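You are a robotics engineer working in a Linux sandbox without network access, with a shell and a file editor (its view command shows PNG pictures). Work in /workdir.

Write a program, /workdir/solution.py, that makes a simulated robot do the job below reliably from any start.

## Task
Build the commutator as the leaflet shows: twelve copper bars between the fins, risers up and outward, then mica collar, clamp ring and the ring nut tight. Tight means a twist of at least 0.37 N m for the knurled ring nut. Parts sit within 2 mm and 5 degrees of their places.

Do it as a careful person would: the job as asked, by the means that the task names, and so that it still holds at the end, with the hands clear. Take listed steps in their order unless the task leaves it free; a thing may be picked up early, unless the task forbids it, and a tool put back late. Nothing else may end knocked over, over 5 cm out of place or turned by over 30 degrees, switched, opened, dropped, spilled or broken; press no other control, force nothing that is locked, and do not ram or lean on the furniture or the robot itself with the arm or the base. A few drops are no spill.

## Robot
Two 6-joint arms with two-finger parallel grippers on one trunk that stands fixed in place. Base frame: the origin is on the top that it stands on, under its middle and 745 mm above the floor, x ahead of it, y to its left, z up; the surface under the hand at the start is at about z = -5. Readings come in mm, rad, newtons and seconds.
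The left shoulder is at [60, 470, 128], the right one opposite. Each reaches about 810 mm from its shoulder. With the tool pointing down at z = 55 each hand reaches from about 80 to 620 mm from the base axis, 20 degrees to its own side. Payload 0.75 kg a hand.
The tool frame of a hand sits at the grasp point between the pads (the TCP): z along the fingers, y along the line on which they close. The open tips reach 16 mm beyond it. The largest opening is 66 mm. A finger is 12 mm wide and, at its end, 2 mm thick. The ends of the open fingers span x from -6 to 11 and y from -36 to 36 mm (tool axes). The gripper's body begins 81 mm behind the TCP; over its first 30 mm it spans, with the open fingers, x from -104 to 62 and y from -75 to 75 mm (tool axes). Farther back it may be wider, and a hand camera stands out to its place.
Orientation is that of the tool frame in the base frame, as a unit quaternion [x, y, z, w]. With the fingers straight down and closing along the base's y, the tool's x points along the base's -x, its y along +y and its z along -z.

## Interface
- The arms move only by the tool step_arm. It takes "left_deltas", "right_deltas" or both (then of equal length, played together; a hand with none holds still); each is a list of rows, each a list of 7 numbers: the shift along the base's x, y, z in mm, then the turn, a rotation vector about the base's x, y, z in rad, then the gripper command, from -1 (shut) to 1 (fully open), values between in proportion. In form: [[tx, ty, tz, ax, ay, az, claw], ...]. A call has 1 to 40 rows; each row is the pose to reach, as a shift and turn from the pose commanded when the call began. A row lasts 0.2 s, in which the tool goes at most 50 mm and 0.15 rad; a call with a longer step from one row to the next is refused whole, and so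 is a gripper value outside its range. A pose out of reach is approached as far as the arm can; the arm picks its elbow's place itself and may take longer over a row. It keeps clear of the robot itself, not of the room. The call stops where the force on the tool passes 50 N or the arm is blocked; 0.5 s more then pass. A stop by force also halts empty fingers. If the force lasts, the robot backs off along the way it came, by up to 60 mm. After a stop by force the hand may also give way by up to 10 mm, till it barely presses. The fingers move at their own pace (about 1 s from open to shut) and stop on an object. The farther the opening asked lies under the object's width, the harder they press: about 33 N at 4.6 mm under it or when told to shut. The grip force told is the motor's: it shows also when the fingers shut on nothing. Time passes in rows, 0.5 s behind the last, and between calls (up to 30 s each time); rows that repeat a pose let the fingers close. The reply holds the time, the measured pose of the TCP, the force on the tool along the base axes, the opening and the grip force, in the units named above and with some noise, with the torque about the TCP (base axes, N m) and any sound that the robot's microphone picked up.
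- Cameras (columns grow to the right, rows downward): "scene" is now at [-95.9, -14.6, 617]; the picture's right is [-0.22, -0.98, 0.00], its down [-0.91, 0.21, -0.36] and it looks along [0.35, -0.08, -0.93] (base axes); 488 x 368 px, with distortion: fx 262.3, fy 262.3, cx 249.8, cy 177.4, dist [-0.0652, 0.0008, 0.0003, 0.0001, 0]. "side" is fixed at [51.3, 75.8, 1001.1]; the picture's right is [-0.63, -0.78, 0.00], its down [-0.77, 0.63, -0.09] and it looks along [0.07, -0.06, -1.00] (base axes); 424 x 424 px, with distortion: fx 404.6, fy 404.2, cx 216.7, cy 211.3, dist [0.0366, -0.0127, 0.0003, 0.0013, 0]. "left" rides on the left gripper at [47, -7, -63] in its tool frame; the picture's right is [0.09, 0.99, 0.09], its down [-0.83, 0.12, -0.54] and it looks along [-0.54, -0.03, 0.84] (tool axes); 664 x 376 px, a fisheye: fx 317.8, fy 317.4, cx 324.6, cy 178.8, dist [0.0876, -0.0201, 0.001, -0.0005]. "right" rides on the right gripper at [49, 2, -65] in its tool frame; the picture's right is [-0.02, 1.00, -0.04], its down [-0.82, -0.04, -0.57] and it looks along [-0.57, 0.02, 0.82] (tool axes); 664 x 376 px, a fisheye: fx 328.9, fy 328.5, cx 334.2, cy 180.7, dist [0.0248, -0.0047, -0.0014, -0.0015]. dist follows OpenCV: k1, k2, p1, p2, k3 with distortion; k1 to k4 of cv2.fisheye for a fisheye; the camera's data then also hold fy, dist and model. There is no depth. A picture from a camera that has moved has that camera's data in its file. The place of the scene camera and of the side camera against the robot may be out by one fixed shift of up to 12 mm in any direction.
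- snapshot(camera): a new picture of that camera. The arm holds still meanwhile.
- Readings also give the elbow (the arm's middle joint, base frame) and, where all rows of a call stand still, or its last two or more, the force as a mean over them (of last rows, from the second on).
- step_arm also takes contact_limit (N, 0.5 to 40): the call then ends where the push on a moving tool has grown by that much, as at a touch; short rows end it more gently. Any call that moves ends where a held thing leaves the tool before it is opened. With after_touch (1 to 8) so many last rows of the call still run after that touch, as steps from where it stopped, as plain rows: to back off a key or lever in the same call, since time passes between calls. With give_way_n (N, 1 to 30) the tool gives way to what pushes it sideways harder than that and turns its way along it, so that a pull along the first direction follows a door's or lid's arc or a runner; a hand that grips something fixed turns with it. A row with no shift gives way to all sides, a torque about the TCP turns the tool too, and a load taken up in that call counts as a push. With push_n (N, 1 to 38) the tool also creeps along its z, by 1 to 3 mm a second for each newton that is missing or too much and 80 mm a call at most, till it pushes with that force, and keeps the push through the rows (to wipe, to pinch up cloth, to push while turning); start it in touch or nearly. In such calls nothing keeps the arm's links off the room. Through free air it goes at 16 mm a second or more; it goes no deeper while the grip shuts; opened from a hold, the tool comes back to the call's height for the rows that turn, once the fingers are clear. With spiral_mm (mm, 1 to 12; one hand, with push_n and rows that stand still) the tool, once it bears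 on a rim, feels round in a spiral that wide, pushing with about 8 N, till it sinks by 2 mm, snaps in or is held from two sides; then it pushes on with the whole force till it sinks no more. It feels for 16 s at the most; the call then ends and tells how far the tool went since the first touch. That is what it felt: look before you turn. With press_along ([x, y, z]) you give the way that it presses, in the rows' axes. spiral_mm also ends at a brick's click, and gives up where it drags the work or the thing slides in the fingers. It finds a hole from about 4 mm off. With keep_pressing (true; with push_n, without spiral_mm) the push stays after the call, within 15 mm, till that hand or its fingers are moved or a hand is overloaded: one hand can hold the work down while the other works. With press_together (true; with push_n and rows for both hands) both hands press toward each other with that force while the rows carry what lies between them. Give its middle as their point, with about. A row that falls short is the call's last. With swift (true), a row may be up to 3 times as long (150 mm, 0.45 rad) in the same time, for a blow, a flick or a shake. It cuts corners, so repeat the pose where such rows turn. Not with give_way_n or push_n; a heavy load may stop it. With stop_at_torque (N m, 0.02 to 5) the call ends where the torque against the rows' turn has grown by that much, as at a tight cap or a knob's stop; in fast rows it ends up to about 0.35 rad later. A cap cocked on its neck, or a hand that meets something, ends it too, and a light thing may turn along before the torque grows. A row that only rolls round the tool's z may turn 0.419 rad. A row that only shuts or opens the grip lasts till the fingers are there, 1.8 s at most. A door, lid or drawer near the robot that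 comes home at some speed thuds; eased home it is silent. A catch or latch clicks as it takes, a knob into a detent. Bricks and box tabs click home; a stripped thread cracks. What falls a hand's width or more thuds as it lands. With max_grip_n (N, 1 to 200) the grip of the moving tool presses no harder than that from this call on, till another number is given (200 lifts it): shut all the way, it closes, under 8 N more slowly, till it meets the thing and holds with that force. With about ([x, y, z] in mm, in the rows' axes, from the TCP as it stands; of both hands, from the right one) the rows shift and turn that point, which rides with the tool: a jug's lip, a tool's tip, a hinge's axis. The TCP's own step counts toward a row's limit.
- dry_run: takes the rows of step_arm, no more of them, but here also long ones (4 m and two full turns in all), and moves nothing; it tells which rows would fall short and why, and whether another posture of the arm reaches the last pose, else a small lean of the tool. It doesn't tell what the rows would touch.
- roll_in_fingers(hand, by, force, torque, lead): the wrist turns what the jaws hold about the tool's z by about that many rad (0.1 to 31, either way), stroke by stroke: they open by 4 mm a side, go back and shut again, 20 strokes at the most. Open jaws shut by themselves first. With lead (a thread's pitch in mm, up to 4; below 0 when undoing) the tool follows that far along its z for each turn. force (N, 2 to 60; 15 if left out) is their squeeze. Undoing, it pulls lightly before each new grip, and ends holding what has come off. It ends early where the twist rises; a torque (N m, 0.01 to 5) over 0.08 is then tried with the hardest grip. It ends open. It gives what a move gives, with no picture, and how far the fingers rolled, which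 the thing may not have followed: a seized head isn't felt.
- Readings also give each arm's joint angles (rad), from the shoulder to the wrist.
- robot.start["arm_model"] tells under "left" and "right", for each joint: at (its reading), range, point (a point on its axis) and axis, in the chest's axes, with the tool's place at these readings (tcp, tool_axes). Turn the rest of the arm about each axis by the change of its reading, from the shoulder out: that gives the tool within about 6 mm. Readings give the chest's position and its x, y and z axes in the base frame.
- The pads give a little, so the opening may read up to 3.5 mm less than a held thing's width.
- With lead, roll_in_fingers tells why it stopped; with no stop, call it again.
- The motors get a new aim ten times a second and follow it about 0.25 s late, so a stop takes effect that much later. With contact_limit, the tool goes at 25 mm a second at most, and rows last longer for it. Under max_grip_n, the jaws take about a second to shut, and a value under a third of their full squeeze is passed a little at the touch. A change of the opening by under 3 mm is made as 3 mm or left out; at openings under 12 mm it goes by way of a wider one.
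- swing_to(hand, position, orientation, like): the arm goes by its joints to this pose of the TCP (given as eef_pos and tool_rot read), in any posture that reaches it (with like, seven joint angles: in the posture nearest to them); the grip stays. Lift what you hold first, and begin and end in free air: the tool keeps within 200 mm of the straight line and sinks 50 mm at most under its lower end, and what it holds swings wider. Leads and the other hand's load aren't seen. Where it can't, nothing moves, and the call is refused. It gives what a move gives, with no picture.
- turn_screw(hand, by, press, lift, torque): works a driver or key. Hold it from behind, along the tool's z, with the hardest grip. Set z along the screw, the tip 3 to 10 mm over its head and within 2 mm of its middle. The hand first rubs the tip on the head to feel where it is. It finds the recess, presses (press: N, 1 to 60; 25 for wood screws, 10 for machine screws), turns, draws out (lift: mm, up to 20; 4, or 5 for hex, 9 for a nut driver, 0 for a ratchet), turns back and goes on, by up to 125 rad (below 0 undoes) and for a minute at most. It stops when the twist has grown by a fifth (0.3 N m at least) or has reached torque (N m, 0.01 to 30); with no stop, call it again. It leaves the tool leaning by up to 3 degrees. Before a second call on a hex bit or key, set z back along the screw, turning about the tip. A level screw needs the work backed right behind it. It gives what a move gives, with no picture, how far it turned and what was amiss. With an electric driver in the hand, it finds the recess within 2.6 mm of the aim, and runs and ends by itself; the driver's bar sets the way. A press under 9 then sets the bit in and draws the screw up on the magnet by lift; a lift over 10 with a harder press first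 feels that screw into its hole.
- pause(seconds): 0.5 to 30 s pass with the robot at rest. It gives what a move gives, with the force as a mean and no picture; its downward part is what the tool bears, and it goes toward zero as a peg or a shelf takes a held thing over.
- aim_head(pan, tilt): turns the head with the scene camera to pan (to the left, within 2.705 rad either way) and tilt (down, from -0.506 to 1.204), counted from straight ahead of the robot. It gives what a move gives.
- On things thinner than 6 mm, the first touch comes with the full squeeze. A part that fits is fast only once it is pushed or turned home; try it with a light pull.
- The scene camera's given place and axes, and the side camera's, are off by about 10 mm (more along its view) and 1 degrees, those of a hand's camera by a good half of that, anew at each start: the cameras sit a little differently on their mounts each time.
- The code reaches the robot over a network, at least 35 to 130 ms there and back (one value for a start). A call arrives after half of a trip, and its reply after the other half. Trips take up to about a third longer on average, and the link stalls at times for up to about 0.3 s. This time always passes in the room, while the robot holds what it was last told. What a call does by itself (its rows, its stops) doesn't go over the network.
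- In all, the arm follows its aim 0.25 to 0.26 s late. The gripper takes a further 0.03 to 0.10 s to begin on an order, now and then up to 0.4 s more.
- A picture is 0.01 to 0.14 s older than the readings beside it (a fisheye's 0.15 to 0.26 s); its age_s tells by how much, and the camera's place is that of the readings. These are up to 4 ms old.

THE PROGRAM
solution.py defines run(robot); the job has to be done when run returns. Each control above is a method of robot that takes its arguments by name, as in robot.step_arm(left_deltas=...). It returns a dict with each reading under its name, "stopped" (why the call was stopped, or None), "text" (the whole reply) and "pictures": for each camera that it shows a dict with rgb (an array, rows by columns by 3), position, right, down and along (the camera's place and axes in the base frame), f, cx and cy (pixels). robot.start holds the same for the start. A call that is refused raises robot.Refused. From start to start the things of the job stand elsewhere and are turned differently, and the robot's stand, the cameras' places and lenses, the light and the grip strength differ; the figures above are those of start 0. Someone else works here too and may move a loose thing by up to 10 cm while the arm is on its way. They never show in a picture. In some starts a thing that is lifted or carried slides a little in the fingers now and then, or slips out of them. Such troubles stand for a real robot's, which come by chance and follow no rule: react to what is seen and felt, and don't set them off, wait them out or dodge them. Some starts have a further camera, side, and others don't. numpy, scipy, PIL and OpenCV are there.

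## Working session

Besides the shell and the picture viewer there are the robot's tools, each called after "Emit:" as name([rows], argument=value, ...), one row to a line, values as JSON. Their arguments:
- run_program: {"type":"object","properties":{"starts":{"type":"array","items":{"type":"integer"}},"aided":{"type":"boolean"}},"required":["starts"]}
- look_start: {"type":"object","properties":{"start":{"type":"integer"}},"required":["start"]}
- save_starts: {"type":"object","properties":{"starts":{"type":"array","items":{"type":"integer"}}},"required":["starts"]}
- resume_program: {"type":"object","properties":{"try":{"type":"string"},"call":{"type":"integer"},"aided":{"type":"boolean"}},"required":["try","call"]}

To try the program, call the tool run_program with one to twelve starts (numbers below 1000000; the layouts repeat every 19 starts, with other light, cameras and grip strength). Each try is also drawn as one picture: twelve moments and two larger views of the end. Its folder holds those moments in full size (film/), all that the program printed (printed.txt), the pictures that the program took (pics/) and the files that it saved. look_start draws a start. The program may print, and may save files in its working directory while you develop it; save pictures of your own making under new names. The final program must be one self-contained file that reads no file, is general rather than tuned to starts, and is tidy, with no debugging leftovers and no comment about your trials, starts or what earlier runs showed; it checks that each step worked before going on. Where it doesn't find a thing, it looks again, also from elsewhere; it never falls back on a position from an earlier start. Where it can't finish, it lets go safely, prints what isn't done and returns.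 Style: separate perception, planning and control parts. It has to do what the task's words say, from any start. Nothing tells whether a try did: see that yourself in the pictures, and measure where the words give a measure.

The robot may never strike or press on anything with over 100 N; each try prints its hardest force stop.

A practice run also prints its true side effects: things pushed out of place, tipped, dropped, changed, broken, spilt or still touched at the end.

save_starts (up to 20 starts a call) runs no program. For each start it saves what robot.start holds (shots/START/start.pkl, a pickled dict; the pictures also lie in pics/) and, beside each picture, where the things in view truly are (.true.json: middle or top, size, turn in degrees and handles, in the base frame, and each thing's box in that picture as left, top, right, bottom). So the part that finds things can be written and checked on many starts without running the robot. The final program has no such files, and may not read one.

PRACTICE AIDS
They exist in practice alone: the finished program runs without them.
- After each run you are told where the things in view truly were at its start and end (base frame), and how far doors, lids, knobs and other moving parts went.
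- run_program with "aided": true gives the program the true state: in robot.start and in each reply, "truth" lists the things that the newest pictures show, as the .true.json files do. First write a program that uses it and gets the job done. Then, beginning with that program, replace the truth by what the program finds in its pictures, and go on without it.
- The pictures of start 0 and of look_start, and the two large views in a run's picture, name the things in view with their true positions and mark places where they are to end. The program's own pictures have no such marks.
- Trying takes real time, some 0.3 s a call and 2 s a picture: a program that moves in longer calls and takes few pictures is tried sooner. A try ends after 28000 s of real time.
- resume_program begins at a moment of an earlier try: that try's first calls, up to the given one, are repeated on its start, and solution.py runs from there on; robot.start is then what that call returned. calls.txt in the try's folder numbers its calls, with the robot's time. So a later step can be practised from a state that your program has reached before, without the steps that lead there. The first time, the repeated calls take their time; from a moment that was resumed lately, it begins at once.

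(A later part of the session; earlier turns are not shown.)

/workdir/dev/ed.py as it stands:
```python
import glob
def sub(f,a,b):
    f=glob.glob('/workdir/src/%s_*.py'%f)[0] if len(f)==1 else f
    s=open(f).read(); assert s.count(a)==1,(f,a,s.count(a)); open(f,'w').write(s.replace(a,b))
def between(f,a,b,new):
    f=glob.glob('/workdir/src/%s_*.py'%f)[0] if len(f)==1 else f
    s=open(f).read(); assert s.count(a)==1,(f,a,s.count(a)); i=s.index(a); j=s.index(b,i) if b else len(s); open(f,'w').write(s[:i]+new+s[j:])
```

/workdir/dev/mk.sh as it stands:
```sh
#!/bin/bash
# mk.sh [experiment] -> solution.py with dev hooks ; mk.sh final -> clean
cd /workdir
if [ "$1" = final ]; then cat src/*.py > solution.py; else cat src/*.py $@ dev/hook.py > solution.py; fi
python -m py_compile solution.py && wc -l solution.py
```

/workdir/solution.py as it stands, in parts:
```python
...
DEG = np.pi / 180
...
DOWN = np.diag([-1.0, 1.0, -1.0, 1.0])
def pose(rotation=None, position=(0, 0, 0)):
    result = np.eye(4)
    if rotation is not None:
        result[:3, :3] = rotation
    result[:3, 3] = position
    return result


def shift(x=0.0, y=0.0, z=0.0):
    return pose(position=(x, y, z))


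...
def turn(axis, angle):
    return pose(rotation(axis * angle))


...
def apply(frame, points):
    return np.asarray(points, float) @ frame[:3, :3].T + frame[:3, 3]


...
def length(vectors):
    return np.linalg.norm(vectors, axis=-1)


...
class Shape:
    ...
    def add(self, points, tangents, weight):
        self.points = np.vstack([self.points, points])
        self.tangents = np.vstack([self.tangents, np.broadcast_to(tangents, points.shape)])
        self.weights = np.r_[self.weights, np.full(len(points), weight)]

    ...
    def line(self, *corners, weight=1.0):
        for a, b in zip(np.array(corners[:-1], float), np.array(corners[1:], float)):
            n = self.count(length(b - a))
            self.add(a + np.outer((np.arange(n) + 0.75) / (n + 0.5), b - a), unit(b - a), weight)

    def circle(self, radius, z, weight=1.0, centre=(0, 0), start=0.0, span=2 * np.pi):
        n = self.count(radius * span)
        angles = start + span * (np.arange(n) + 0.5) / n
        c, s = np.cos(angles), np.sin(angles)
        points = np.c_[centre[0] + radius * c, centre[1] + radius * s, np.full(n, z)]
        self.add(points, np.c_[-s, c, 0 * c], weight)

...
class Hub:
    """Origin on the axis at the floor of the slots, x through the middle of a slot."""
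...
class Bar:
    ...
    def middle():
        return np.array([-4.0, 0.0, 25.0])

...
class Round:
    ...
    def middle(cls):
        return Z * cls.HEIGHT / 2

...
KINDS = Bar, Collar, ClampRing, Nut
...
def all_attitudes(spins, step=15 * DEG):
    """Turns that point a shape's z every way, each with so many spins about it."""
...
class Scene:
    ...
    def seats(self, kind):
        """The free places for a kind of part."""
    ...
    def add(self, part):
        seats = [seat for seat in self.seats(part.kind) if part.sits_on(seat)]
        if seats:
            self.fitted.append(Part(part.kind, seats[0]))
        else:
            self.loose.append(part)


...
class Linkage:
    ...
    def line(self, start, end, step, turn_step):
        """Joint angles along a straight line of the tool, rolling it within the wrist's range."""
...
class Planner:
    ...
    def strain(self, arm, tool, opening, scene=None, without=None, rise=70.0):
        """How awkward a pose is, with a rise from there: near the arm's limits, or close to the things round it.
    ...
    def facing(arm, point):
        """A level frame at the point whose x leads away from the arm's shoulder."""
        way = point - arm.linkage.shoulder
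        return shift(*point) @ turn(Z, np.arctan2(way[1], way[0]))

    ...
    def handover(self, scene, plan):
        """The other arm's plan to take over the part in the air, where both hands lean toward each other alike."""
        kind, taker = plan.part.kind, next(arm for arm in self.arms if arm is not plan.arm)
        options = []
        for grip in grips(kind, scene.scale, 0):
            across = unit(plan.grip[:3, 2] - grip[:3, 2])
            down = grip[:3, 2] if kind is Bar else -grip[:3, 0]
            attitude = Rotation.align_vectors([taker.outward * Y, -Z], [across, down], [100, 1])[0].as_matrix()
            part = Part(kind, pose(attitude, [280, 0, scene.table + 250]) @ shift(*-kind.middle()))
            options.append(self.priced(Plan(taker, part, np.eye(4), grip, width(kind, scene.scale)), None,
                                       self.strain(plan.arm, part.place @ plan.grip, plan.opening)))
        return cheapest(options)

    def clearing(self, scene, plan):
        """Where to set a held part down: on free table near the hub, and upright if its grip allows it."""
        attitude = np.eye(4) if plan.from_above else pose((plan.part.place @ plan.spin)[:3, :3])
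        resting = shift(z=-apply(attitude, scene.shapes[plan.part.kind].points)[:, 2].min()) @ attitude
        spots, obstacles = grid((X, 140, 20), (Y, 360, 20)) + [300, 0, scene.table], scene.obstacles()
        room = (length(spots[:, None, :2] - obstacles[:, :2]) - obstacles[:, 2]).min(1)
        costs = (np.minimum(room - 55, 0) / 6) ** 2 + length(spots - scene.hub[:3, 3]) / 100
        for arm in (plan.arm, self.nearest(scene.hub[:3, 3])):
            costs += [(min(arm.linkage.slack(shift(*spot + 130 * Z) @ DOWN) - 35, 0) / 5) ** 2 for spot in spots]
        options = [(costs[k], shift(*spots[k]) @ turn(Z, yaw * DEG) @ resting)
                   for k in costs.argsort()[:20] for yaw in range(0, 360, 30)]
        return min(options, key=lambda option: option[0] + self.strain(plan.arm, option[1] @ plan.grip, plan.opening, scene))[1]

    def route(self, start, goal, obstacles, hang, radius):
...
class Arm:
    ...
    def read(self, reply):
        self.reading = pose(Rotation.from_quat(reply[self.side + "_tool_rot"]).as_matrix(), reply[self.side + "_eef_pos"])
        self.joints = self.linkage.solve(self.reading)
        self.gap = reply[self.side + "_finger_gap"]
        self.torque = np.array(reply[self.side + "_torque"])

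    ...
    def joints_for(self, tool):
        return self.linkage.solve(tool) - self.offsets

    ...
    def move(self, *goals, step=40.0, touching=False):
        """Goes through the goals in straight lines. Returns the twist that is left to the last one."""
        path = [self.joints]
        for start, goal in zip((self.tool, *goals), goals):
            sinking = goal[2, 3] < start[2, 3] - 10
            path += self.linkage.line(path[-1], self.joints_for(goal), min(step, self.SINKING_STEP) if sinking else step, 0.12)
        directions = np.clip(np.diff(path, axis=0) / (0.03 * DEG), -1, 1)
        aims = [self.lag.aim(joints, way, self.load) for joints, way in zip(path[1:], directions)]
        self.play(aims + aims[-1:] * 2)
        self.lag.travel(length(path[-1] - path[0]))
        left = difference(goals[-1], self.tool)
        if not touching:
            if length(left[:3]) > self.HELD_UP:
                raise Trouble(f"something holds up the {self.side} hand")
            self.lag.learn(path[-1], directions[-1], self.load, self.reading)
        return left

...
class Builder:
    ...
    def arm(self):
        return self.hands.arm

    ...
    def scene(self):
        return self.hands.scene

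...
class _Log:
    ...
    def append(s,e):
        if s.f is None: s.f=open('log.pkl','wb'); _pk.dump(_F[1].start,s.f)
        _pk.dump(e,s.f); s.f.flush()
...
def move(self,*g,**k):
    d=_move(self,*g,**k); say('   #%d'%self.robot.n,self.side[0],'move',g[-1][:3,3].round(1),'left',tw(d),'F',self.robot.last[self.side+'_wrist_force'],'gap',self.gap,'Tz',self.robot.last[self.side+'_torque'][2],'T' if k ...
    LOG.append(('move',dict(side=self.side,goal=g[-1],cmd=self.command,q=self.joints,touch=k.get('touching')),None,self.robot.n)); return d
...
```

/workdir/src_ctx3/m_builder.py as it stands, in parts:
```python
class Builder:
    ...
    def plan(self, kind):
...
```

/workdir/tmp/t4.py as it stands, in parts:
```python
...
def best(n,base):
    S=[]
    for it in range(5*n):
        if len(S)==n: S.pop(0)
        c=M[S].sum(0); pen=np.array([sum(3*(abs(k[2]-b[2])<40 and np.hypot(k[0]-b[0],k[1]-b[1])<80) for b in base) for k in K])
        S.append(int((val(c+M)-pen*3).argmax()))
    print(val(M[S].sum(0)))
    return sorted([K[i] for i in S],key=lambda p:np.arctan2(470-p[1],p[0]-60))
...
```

```bash
cd /workdir && cat src/g_scene.py src/h_arm_model.py; cat src/*.py | awk '{ if (length($0)>m) m=length($0); if (length($0)>120) c++ } END {print m, c}'; python -m pyflakes --version 2>&1 | head -1
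```

```text
# ======================================================================================
# Perception: what stands where
# ======================================================================================


class Part:
    def __init__(self, kind, place, score=1.0):
        self.kind, self.place, self.score = kind, place, score

    @property
    def middle(self):
        return apply(self.place, self.kind.middle())

    @property
    def fallen(self):
        return lean(self.place) > 12 * DEG

    def sits_on(self, seat):
        """The nut counts as soon as it rests on its thread."""
        off = inverse(seat) @ self.place
        return (length(off[:2, 3]) < 3 and abs(off[2, 3]) < (12 if self.kind is Nut else 4.5) and lean(off) < 6 * DEG
                and (self.kind is not Bar or abs(heading(off)) < 8 * DEG))


class Scene:
    """The hub with what is fitted to it, the loose parts where they were last seen, and where one was lost."""

    TILES = grid((X, 330, Look.TILE), (Y, 540, Look.TILE)) + [270, 0, 0]

    def __init__(self, hub, scale):
        self.hub, self.scale = hub, scale
        self.table = hub[2, 3] + Hub.TABLE * scale
        self.shapes = {kind: kind.shape().scaled(scale) for kind in (Hub, *KINDS)}
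        self.resting = {**self.shapes, Bar: Bar.shape(Bar.POCKET).scaled(scale)}
        self.loose, self.fitted = [], []
        self.racks = np.zeros((0, 4))
        self.lost = None

    def seats(self, kind):
        """The free places for a kind of part."""
        if kind is Bar:
            seats = [self.hub @ turn(Z, 2 * np.pi * k / Hub.SLOTS) @ shift(Hub.SEAT * self.scale) for k in range(Hub.SLOTS)]
        else:
            seats = [self.hub @ shift(z=kind.SEAT * self.scale)]
        taken = [part.place for part in self.fitted if part.kind is kind]
        return [seat for seat in seats if all(length(seat[:2, 3] - place[:2, 3]) > 10 for place in taken)]

    def parts(self, kind):
        return [part for part in self.loose if part.kind is kind]

    def lacks(self, kind):
        return len(self.parts(kind)) < len(self.seats(kind))

    def in_rack(self, part):
        return part.kind is Bar and abs(part.place[2, 3] - self.table - Bar.POCKET_FLOOR) < 3.3

    def things(self, without=None):
        """The hub and the parts as (shape, pose) pairs."""
        parts = [Part(Hub, self.hub)] + self.fitted + self.loose
        return [(self.shapes[part.kind], part.place) for part in parts if part is not without]

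    def obstacles(self):
        """Upright cylinders round everything: x, y, radius and top."""
        k = self.scale
        rows = [[*self.hub[:2, 3], radius * k, self.hub[2, 3] + top * k] for radius, top in
                ((1.3 * Hub.PLATE, Hub.PLATE_TOP), (Hub.CUP_OUT, Hub.FIN_TOP), (Hub.SHAFT, Hub.SHAFT_TOP))]
        for part in self.fitted + self.loose:
            points = apply(part.place, self.shapes[part.kind].points)
            rows.append([*part.middle[:2], length(points[:, :2] - part.middle[:2]).max(), points[:, 2].max()])
        return np.vstack([rows, self.racks])

    def clearances(self, points, without=None):
        """How far the points keep from the table with its racks, and from each thing."""
        racks = np.maximum(length(points[:, None, :2] - self.racks[:, :2]) - self.racks[:, 2],
                           points[:, 2:] - self.racks[:, 3])
        gaps = [shape.clearance(apply(inverse(place), points)).min() for shape, place in self.things(without)]
        return racks.min(initial=points[:, 2].min() - self.table), np.array(gaps)

    # ------------------------------------------------------------------------------ parts that stand upright

    def candidates(self, kind, looks, attitudes, height):
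        """Places at that height over the table where one of the looks shows something like the part."""
        shape, count = self.resting[kind], len(self.seats(kind))
        tiles = self.TILES + Z * (self.table + height)
        body = (grid((X, 10, 10), (Y, 10, 10))[:, None] + kind.body()[::3]).reshape(-1, 3)
        found = []
        for look in looks:
            likely = look.shows(tiles[:, None] + shape.points[::10], 0.4)
            likely &= look.share(look.colours[kind.COLOUR], tiles[:, None] + body) > 0.03
            likely &= (length(tiles - self.hub[:3, 3]) > 70) | (height > Hub.FIN_TOP)
            found += distinct(look.scan(shape, attitudes, tiles[likely]), 20)[:count + 2]
        return [place for _, place in distinct(found, 15, 20 * X)[:3 * count + 3]]

    def judged(self, kind, place, looks, tilt=0.02):
        """The part at about that place, scored by its edges and colour in the nearest looks."""
        shape = self.resting[kind]
        looks = [look for look in looks if look.shows(apply(place, shape.points)[None], 0.7)[0]]
        looks = sorted(looks, key=lambda look: look.distance(place[:3, 3]))[:4]
        if not looks:
            return Part(kind, place, 0.0)
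        fits = [look.find(shape, place, [2, 2, 2, tilt, tilt, 0.1 if kind is Bar else 0.001]) for look in looks]
        colour = np.mean([look.share(look.colours[kind.COLOUR], apply(fit.place, kind.body())[None])
                          for look, fit in zip(looks, fits)])
        score = sum(fit.score for fit in fits) / (len(fits) + 0.2) * min(1, 0.5 + colour)
        return Part(kind, pose(fits[0].place[:3, :3], np.mean([fit.place[:3, 3] for fit in fits], axis=0)), score)

    def search(self, looks):
        """Replaces the loose parts by those that the looks show standing in the racks and on the table."""
        found = []
        for kind in filter(self.seats, KINDS):
            attitudes = [turn(Z, angle) for angle in np.arange(24 if kind is Bar else 1) * 15 * DEG]
            places = self.candidates(kind, looks, attitudes, Bar.POCKET_FLOOR if kind is Bar else 0)
            found += [self.judged(kind, place, looks) for place in places]
        self.loose = []
        for part in sorted(found, key=lambda part: -part.score):
            apart = all(length(part.place[:2, 3] - other.place[:2, 3]) > 0.8 * (part.kind.RADIUS + other.kind.RADIUS)
                        for other in self.loose)
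            if self.lacks(part.kind) and apart and part.score > Fit.SOUND:
                self.loose.append(Part(part.kind, upright(part.place), part.score))
        self.note_racks()

    def note_racks(self):
        """The racks lie round the bars' feet and between them."""
        feet = [apply(part.place, X * Bar.INNER / 2)[:2] for part in filter(self.in_rack, self.loose)]
        top = self.table + (Bar.POCKET + Bar.POCKET_FLOOR) * self.scale
        self.racks = np.vstack([self.racks] + [[*(a + b) / 2, Bar.RACK_MARGIN * self.scale, top] for a, b in
                                               itertools.combinations_with_replacement(feet, 2) if length(a - b) < 90])

    # ------------------------------------------------------------------------------ parts that have fallen

    def landing(self, spot):
        """About where a part first lands that falls over this spot of the table."""
        obstacles = self.obstacles()
        under = length(obstacles[:, :2] - spot) < obstacles[:, 2] - Hub.SHAFT
        return np.r_[spot, obstacles[under, 3].max(initial=self.table) + 15]

    def stray_copper(self, looks):
        """(score, point) where the looks agree on copper that belongs to no known bar."""
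        points = grid((X, 330, 8), (Y, 540, 8), (Z, 40, 10)) + [270, 0, self.table + 50]
        bars = [(self.resting[Bar], part.place) for part in self.fitted + self.loose if part.kind is Bar]
        votes, voters = sum(np.array(look.votes(Bar.COLOUR, points, bars)) for look in looks)
        heat, found = votes / (voters + 1), []
        while heat.max() > 0.3 and len(found) < 12:
            away = length(points - points[heat.argmax()])
            found.append((heat.max(), np.average(points, 0, np.maximum(heat - 0.7 * heat.max(), 0) * (away < 35))))
            heat[away < 40] = 0
        return found

    def stray_rings(self, kind, looks):
        """(score, point) where the looks show something like a round part, either way up and at any height."""
        attitudes = [np.eye(4), shift(z=kind.HEIGHT * self.scale) @ turn(X, np.pi)]
        parts = [self.judged(kind, place, looks, 0.15) for height in (0, 14, 66)
                 for place in self.candidates(kind, looks, attitudes, height)]
        found = [(2 * part.score, shift(*part.middle)) for part in parts
                 if all(length(part.middle - other.middle) > 20 for other in self.loose)]
        return [(score, frame[:3, 3]) for score, frame in distinct(found, 25)]

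    def suspects(self, kind, looks, near):
        """Points where a missing part may lie, the likeliest first."""
        found = self.stray_copper(looks) if kind is Bar else self.stray_rings(kind, looks)
        return [point for _, point in sorted(found, key=lambda suspect: length(suspect[1] - near) / 1000 - suspect[0])]

    def identify(self, kind, looks, point):
        """The part as close looks show it at about that point, however it lies.

        It scores nothing if it is already known, or if it would reach into the table or another thing.
        """
        places = [shift(*point) @ attitude @ shift(*-kind.middle()) for attitude in all_attitudes(12 if kind is Bar else 1)]
        things = [thing for thing in self.things() if length(thing[1][:3, 3] - point) < 120]
        doubt = np.array([4, 4, 4, 0.15, 0.15, 0.25 if kind is Bar else 0.001])
        fit = tumble(looks, self.shapes[kind], places, doubt, things)
        part = Part(kind, fit.frame, fit.score)
        if kind is Nut and lean(part.place) > np.pi / 2:
            part.place = part.place @ shift(z=Nut.HEIGHT * self.scale) @ turn(X, np.pi)
        points = apply(part.place, self.shapes[kind].points)
        part.score *= all(length(part.middle - other.middle) > 10 for other in self.loose)
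        part.score *= self.clearances(points)[1].min(initial=points[:, 2].min() - self.table) > -5
        return part

    def add(self, part):
        seats = [seat for seat in self.seats(part.kind) if part.sits_on(seat)]
        if seats:
            self.fitted.append(Part(part.kind, seats[0]))
        else:
            self.loose.append(part)


# ======================================================================================
# Planning: the arms' kinematics
# ======================================================================================


class Linkage:
    """A six-joint arm with a spherical wrist, built from the robot's own arm model.

    The last joint is counted about the tool's z for both arms.
    """

    JOINTS = [0, 1, 3, 4, 5, 6]

    def __init__(self, model, chest):
        self.rest = np.array(model["at"])[self.JOINTS]
        self.limits = np.array(model["range"])[self.JOINTS]
        self.points = apply(chest, model["point"])[self.JOINTS]
        self.axes = unit(np.array(model["axis"])[self.JOINTS] @ chest[:3, :3].T)
        self.tool = chest @ pose(Rotation.from_matrix(np.transpose(model["tool_axes"])).as_matrix(), model["tcp"])
        if self.axes[5] @ self.tool[:3, 2] < 0:
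            self.axes[5], self.rest[5], self.limits[5] = -self.axes[5], -self.rest[5], -self.limits[5, ::-1]
        self.shoulder, elbow, wrist = self.points[[1, 2, 4]]
        self.upper, self.fore = elbow - self.shoulder, wrist - elbow
        self.wrist = apply(inverse(self.tool), wrist)

    def chain(self, joints):
        """The tool's pose, and a point and the axis of each joint."""
        frame, points, axes = np.eye(4), [], []
        for point, axis, angle in zip(self.points, self.axes, joints - self.rest):
            points.append(apply(frame, point))
            axes.append(frame[:3, :3] @ axis)
            spin = rotation(axis * angle)
            frame = frame @ pose(spin, point - spin @ point)
        return frame @ self.tool, np.array(points), np.array(axes)

    def forward(self, joints):
        return self.chain(joints)[0]

    def slack(self, tool):
        """By how much the arm is short of being stretched at this pose."""
        return length(self.upper) + length(self.fore) - length(apply(tool, self.wrist) - self.shoulder)

    def overhang(self, joints):
        """How far the elbow stands out sideways beyond the shoulder, away from the robot's middle."""
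        return (self.chain(joints)[1][2] - self.shoulder)[1] * np.sign(self.shoulder[1])

    def solve(self, tool):
        """Joint angles for a pose, elbow up and wrist bent as at rest. The limits are not checked."""
        a, turns = self.axes, np.zeros(6)
        way = apply(tool, self.wrist) - self.shoulder
        turns[0] = swing(a[0], self.upper + self.fore, way)
        bend = (way @ way - self.upper @ self.upper - self.fore @ self.fore) / (2 * length(self.upper) * length(self.fore))
        at_rest = swing(a[2], self.upper, self.fore)
        turns[2] = np.sign(at_rest) * np.arccos(np.clip(bend, -1, 1)) - at_rest
        frame = rotation(a[0] * turns[0])
        turns[1] = swing(a[1], self.upper + rotation(a[2] * turns[2]) @ self.fore, frame.T @ way)
        frame = frame @ rotation(a[1] * turns[1]) @ rotation(a[2] * turns[2])
        wrist = frame.T @ tool[:3, :3] @ self.tool[:3, :3].T
        at_rest = swing(a[4], a[3], a[5])
        turns[4] = np.sign(at_rest) * np.arccos(np.clip(a[3] @ wrist @ a[5], -1, 1)) - at_rest
        turns[3] = swing(a[3], rotation(a[4] * turns[4]) @ a[5], wrist @ a[5])
        turns[5] = swing(a[5], a[4], rotation(a[4] * -turns[4]) @ rotation(a[3] * -turns[3]) @ wrist @ a[4])
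        return wrapped(self.rest + turns)

    def line(self, start, end, step, turn_step):
        """Joint angles along a straight line of the tool, rolling it within the wrist's range."""
        first, last = self.forward(start), self.forward(end)
        tilt = np.cross(first[:3, 2], last[:3, 2])
        tilt = unit(tilt) * np.arctan2(length(tilt), first[:3, 2] @ last[:3, 2])
        way = np.r_[last[:3, 3] - first[:3, 3], tilt]
        spin = length(tilt) + np.abs(end - start)[[0, 3, 5]].sum()
        count = int(1.5 * max(length(way[:3]) / step, spin / turn_step)) + 1
        times = np.arange(1, count) / count
        path = [start]
        for share in times ** 2 * (3 - 2 * times):
            path.append(np.clip(self.solve(moved(first, way * share)), *(self.limits + [0.1, -0.1]).T))
            path[-1][5] = start[5] + (end[5] - start[5]) * share
        path.append(end)
        tools = [self.forward(joints) for joints in path]
        splits = [int(length(difference(a, b)[3:]) / turn_step) for a, b in zip(tools, tools[1:])]
        return [joints for a, b, split in zip(path, path[1:], splits) for joints in np.linspace(a, b, split + 2)[1:]]


128 12
python3.13: No module named pyflakes
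```

```bash
cd /workdir && awk 'length($0)>120 {print FILENAME": "$0}' src/*.py
```

```text
src/c_parts.py:                 s.circle(cls.CORNER, z, centre=apply(side, [straight, straight, 0]), start=k * np.pi / 2, span=np.pi / 2)
src/f_calibration.py:         """Finds how the camera sits on the hand, from the first view that shows the fingers plainly or else the best."""
src/f_calibration.py:         states = {arm: (values[5 + 12 * k:11 + 12 * k], values[11 + 12 * k:17 + 12 * k]) for k, arm in enumerate(self.arms)}
src/g_scene.py:             seats = [self.hub @ turn(Z, 2 * np.pi * k / Hub.SLOTS) @ shift(Hub.SEAT * self.scale) for k in range(Hub.SLOTS)]
src/g_scene.py:         places = [shift(*point) @ attitude @ shift(*-kind.middle()) for attitude in all_attitudes(12 if kind is Bar else 1)]
src/h_arm_model.py:         bend = (way @ way - self.upper @ self.upper - self.fore @ self.fore) / (2 * length(self.upper) * length(self.fore))
src/i_plan.py:             view = self.facing(arm, point + height * Z) @ turn(Y, -tilt * DEG) @ turn(Z, roll * DEG) @ DOWN @ shift(*-aim)
src/i_plan.py:         return min(options, key=lambda option: option[0] + self.strain(plan.arm, option[1] @ plan.grip, plan.opening, scene))[1]
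src/k_control.py:         self.reading = pose(Rotation.from_quat(reply[self.side + "_tool_rot"]).as_matrix(), reply[self.side + "_eef_pos"])
src/k_control.py:             path += self.linkage.line(path[-1], self.joints_for(goal), min(step, self.SINKING_STEP) if sinking else step, 0.12)
src/m_builder.py:                 arm.move(seat @ shift(-2, 0, 9) @ tip @ plan.grip, seat @ shift(z=-4) @ plan.grip, step=4, touching=True)
src/m_builder.py:         missing = [f"{len(self.scene.seats(kind))} x {kind.NAME} not fitted" for kind in KINDS if self.scene.seats(kind)]
```

```bash
cd /workdir && python - <<'E'
exec(open('dev/ed.py').read())
sub('c','''                s.circle(cls.CORNER, z, centre=apply(side, [straight, straight, 0]), start=k * np.pi / 2, span=np.pi / 2)
''','''                s.circle(cls.CORNER, z, centre=apply(side, [straight, straight, 0]),
                         start=k * np.pi / 2, span=np.pi / 2)
''')
sub('f','''Finds how the camera sits on the hand, from the first view that shows the fingers plainly or else the best.''','''Finds how the camera sits on the hand; tells whether one of the views shows the fingers.''')
sub('f','''        states = {arm: (values[5 + 12 * k:11 + 12 * k], values[11 + 12 * k:17 + 12 * k]) for k, arm in enumerate(self.arms)}
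''','''        """The hub's pose, the scale, and for each arm its joints' offsets and the twist of its camera's mount."""
        states = dict(zip(self.arms, values[5:].reshape(-1, 2, 6)))
''')
sub('g','''            seats = [self.hub @ turn(Z, 2 * np.pi * k / Hub.SLOTS) @ shift(Hub.SEAT * self.scale) for k in range(Hub.SLOTS)]
''','''            seats = [self.hub @ turn(Z, 2 * np.pi * k / Hub.SLOTS) @ shift(Hub.SEAT * self.scale)
                     for k in range(Hub.SLOTS)]
''')
sub('g','''        places = [shift(*point) @ attitude @ shift(*-kind.middle()) for attitude in all_attitudes(12 if kind is Bar else 1)]
''','''        attitudes = all_attitudes(12 if kind is Bar else 1)
        places = [shift(*point) @ attitude @ shift(*-kind.middle()) for attitude in attitudes]
''')
sub('h','''        bend = (way @ way - self.upper @ self.upper - self.fore @ self.fore) / (2 * length(self.upper) * length(self.fore))
''','''        upper, fore = length(self.upper), length(self.fore)
        bend = (way @ way - upper ** 2 - fore ** 2) / (2 * upper * fore)
''')
sub('i','''            view = self.facing(arm, point + height * Z) @ turn(Y, -tilt * DEG) @ turn(Z, roll * DEG) @ DOWN @ shift(*-aim)
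''','''            attitude = turn(Y, -tilt * DEG) @ turn(Z, roll * DEG) @ DOWN
            view = self.facing(arm, point + height * Z) @ attitude @ shift(*-aim)
''')
sub('i','''        options = [(costs[k], shift(*spots[k]) @ turn(Z, yaw * DEG) @ resting)
                   for k in costs.argsort()[:20] for yaw in range(0, 360, 30)]
        return min(options, key=lambda option: option[0] + self.strain(plan.arm, option[1] @ plan.grip, plan.opening, scene))[1]
''','''        options = []
        for k, yaw in itertools.product(costs.argsort()[:20], range(0, 360, 30)):
            place = shift(*spots[k]) @ turn(Z, yaw * DEG) @ resting
            options.append((costs[k] + self.strain(plan.arm, place @ plan.grip, plan.opening, scene), place))
        return min(options, key=lambda option: option[0])[1]
''')
sub('k','''        self.reading = pose(Rotation.from_quat(reply[self.side + "_tool_rot"]).as_matrix(), reply[self.side + "_eef_pos"])
''','''        attitude = Rotation.from_quat(reply[self.side + "_tool_rot"]).as_matrix()
        self.reading = pose(attitude, reply[self.side + "_eef_pos"])
''')
sub('k','''            sinking = goal[2, 3] < start[2, 3] - 10
            path += self.linkage.line(path[-1], self.joints_for(goal), min(step, self.SINKING_STEP) if sinking else step, 0.12)
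''','''            pace = min(step, self.SINKING_STEP) if goal[2, 3] < start[2, 3] - 10 else step
            path += self.linkage.line(path[-1], self.joints_for(goal), pace, 0.12)
''')
sub('m','''                arm.move(seat @ shift(-2, 0, 9) @ tip @ plan.grip, seat @ shift(z=-4) @ plan.grip, step=4, touching=True)
''','''                arm.move(seat @ shift(-2, 0, 9) @ tip @ plan.grip, seat @ shift(z=-4) @ plan.grip,
                         step=4, touching=True)
''')
sub('m','''        missing = [f"{len(self.scene.seats(kind))} x {kind.NAME} not fitted" for kind in KINDS if self.scene.seats(kind)]
''','''        seats = self.scene.seats
        missing = [f"{len(seats(kind))} x {kind.NAME} not fitted" for kind in KINDS if seats(kind)]
''')
E
awk 'length($0)>120 {print FILENAME": "$0}' src/*.py; dev/mk.sh final; python - <<'E'
import ast,re
s=open('/workdir/solution.py').read(); t=ast.parse(s)
names=set()
for n in ast.walk(t):
    if isinstance(n,(ast.FunctionDef,ast.ClassDef)): names.add(n.name)
    if isinstance(n,ast.Name) and isinstance(n.ctx,ast.Store): names.add(n.id)
    if isinstance(n,ast.Attribute) and isinstance(n.ctx,ast.Store): names.add(n.attr)
    if isinstance(n,ast.arg): names.add(n.arg)
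print('used once:',[n for n in names if len(re.findall(r'\b%s\b'%n,s))<2])
for f in ast.walk(t):
    if isinstance(f,ast.FunctionDef):
        st={n.id for n in ast.walk(f) if isinstance(n,ast.Name) and isinstance(n.ctx,ast.Store)}|{a.arg for a in f.args.args}
        ld={n.id for n in ast.walk(f) if isinstance(n,ast.Name) and isinstance(n.ctx,ast.Load)}
        u=st-ld-{'_'}
        if u: print(f.name,u)
E
dev/mk.sh; rm -rf runs/024_* runs/025_*
```

```text
1932 solution.py
used once: ['run']
2051 solution.py
```

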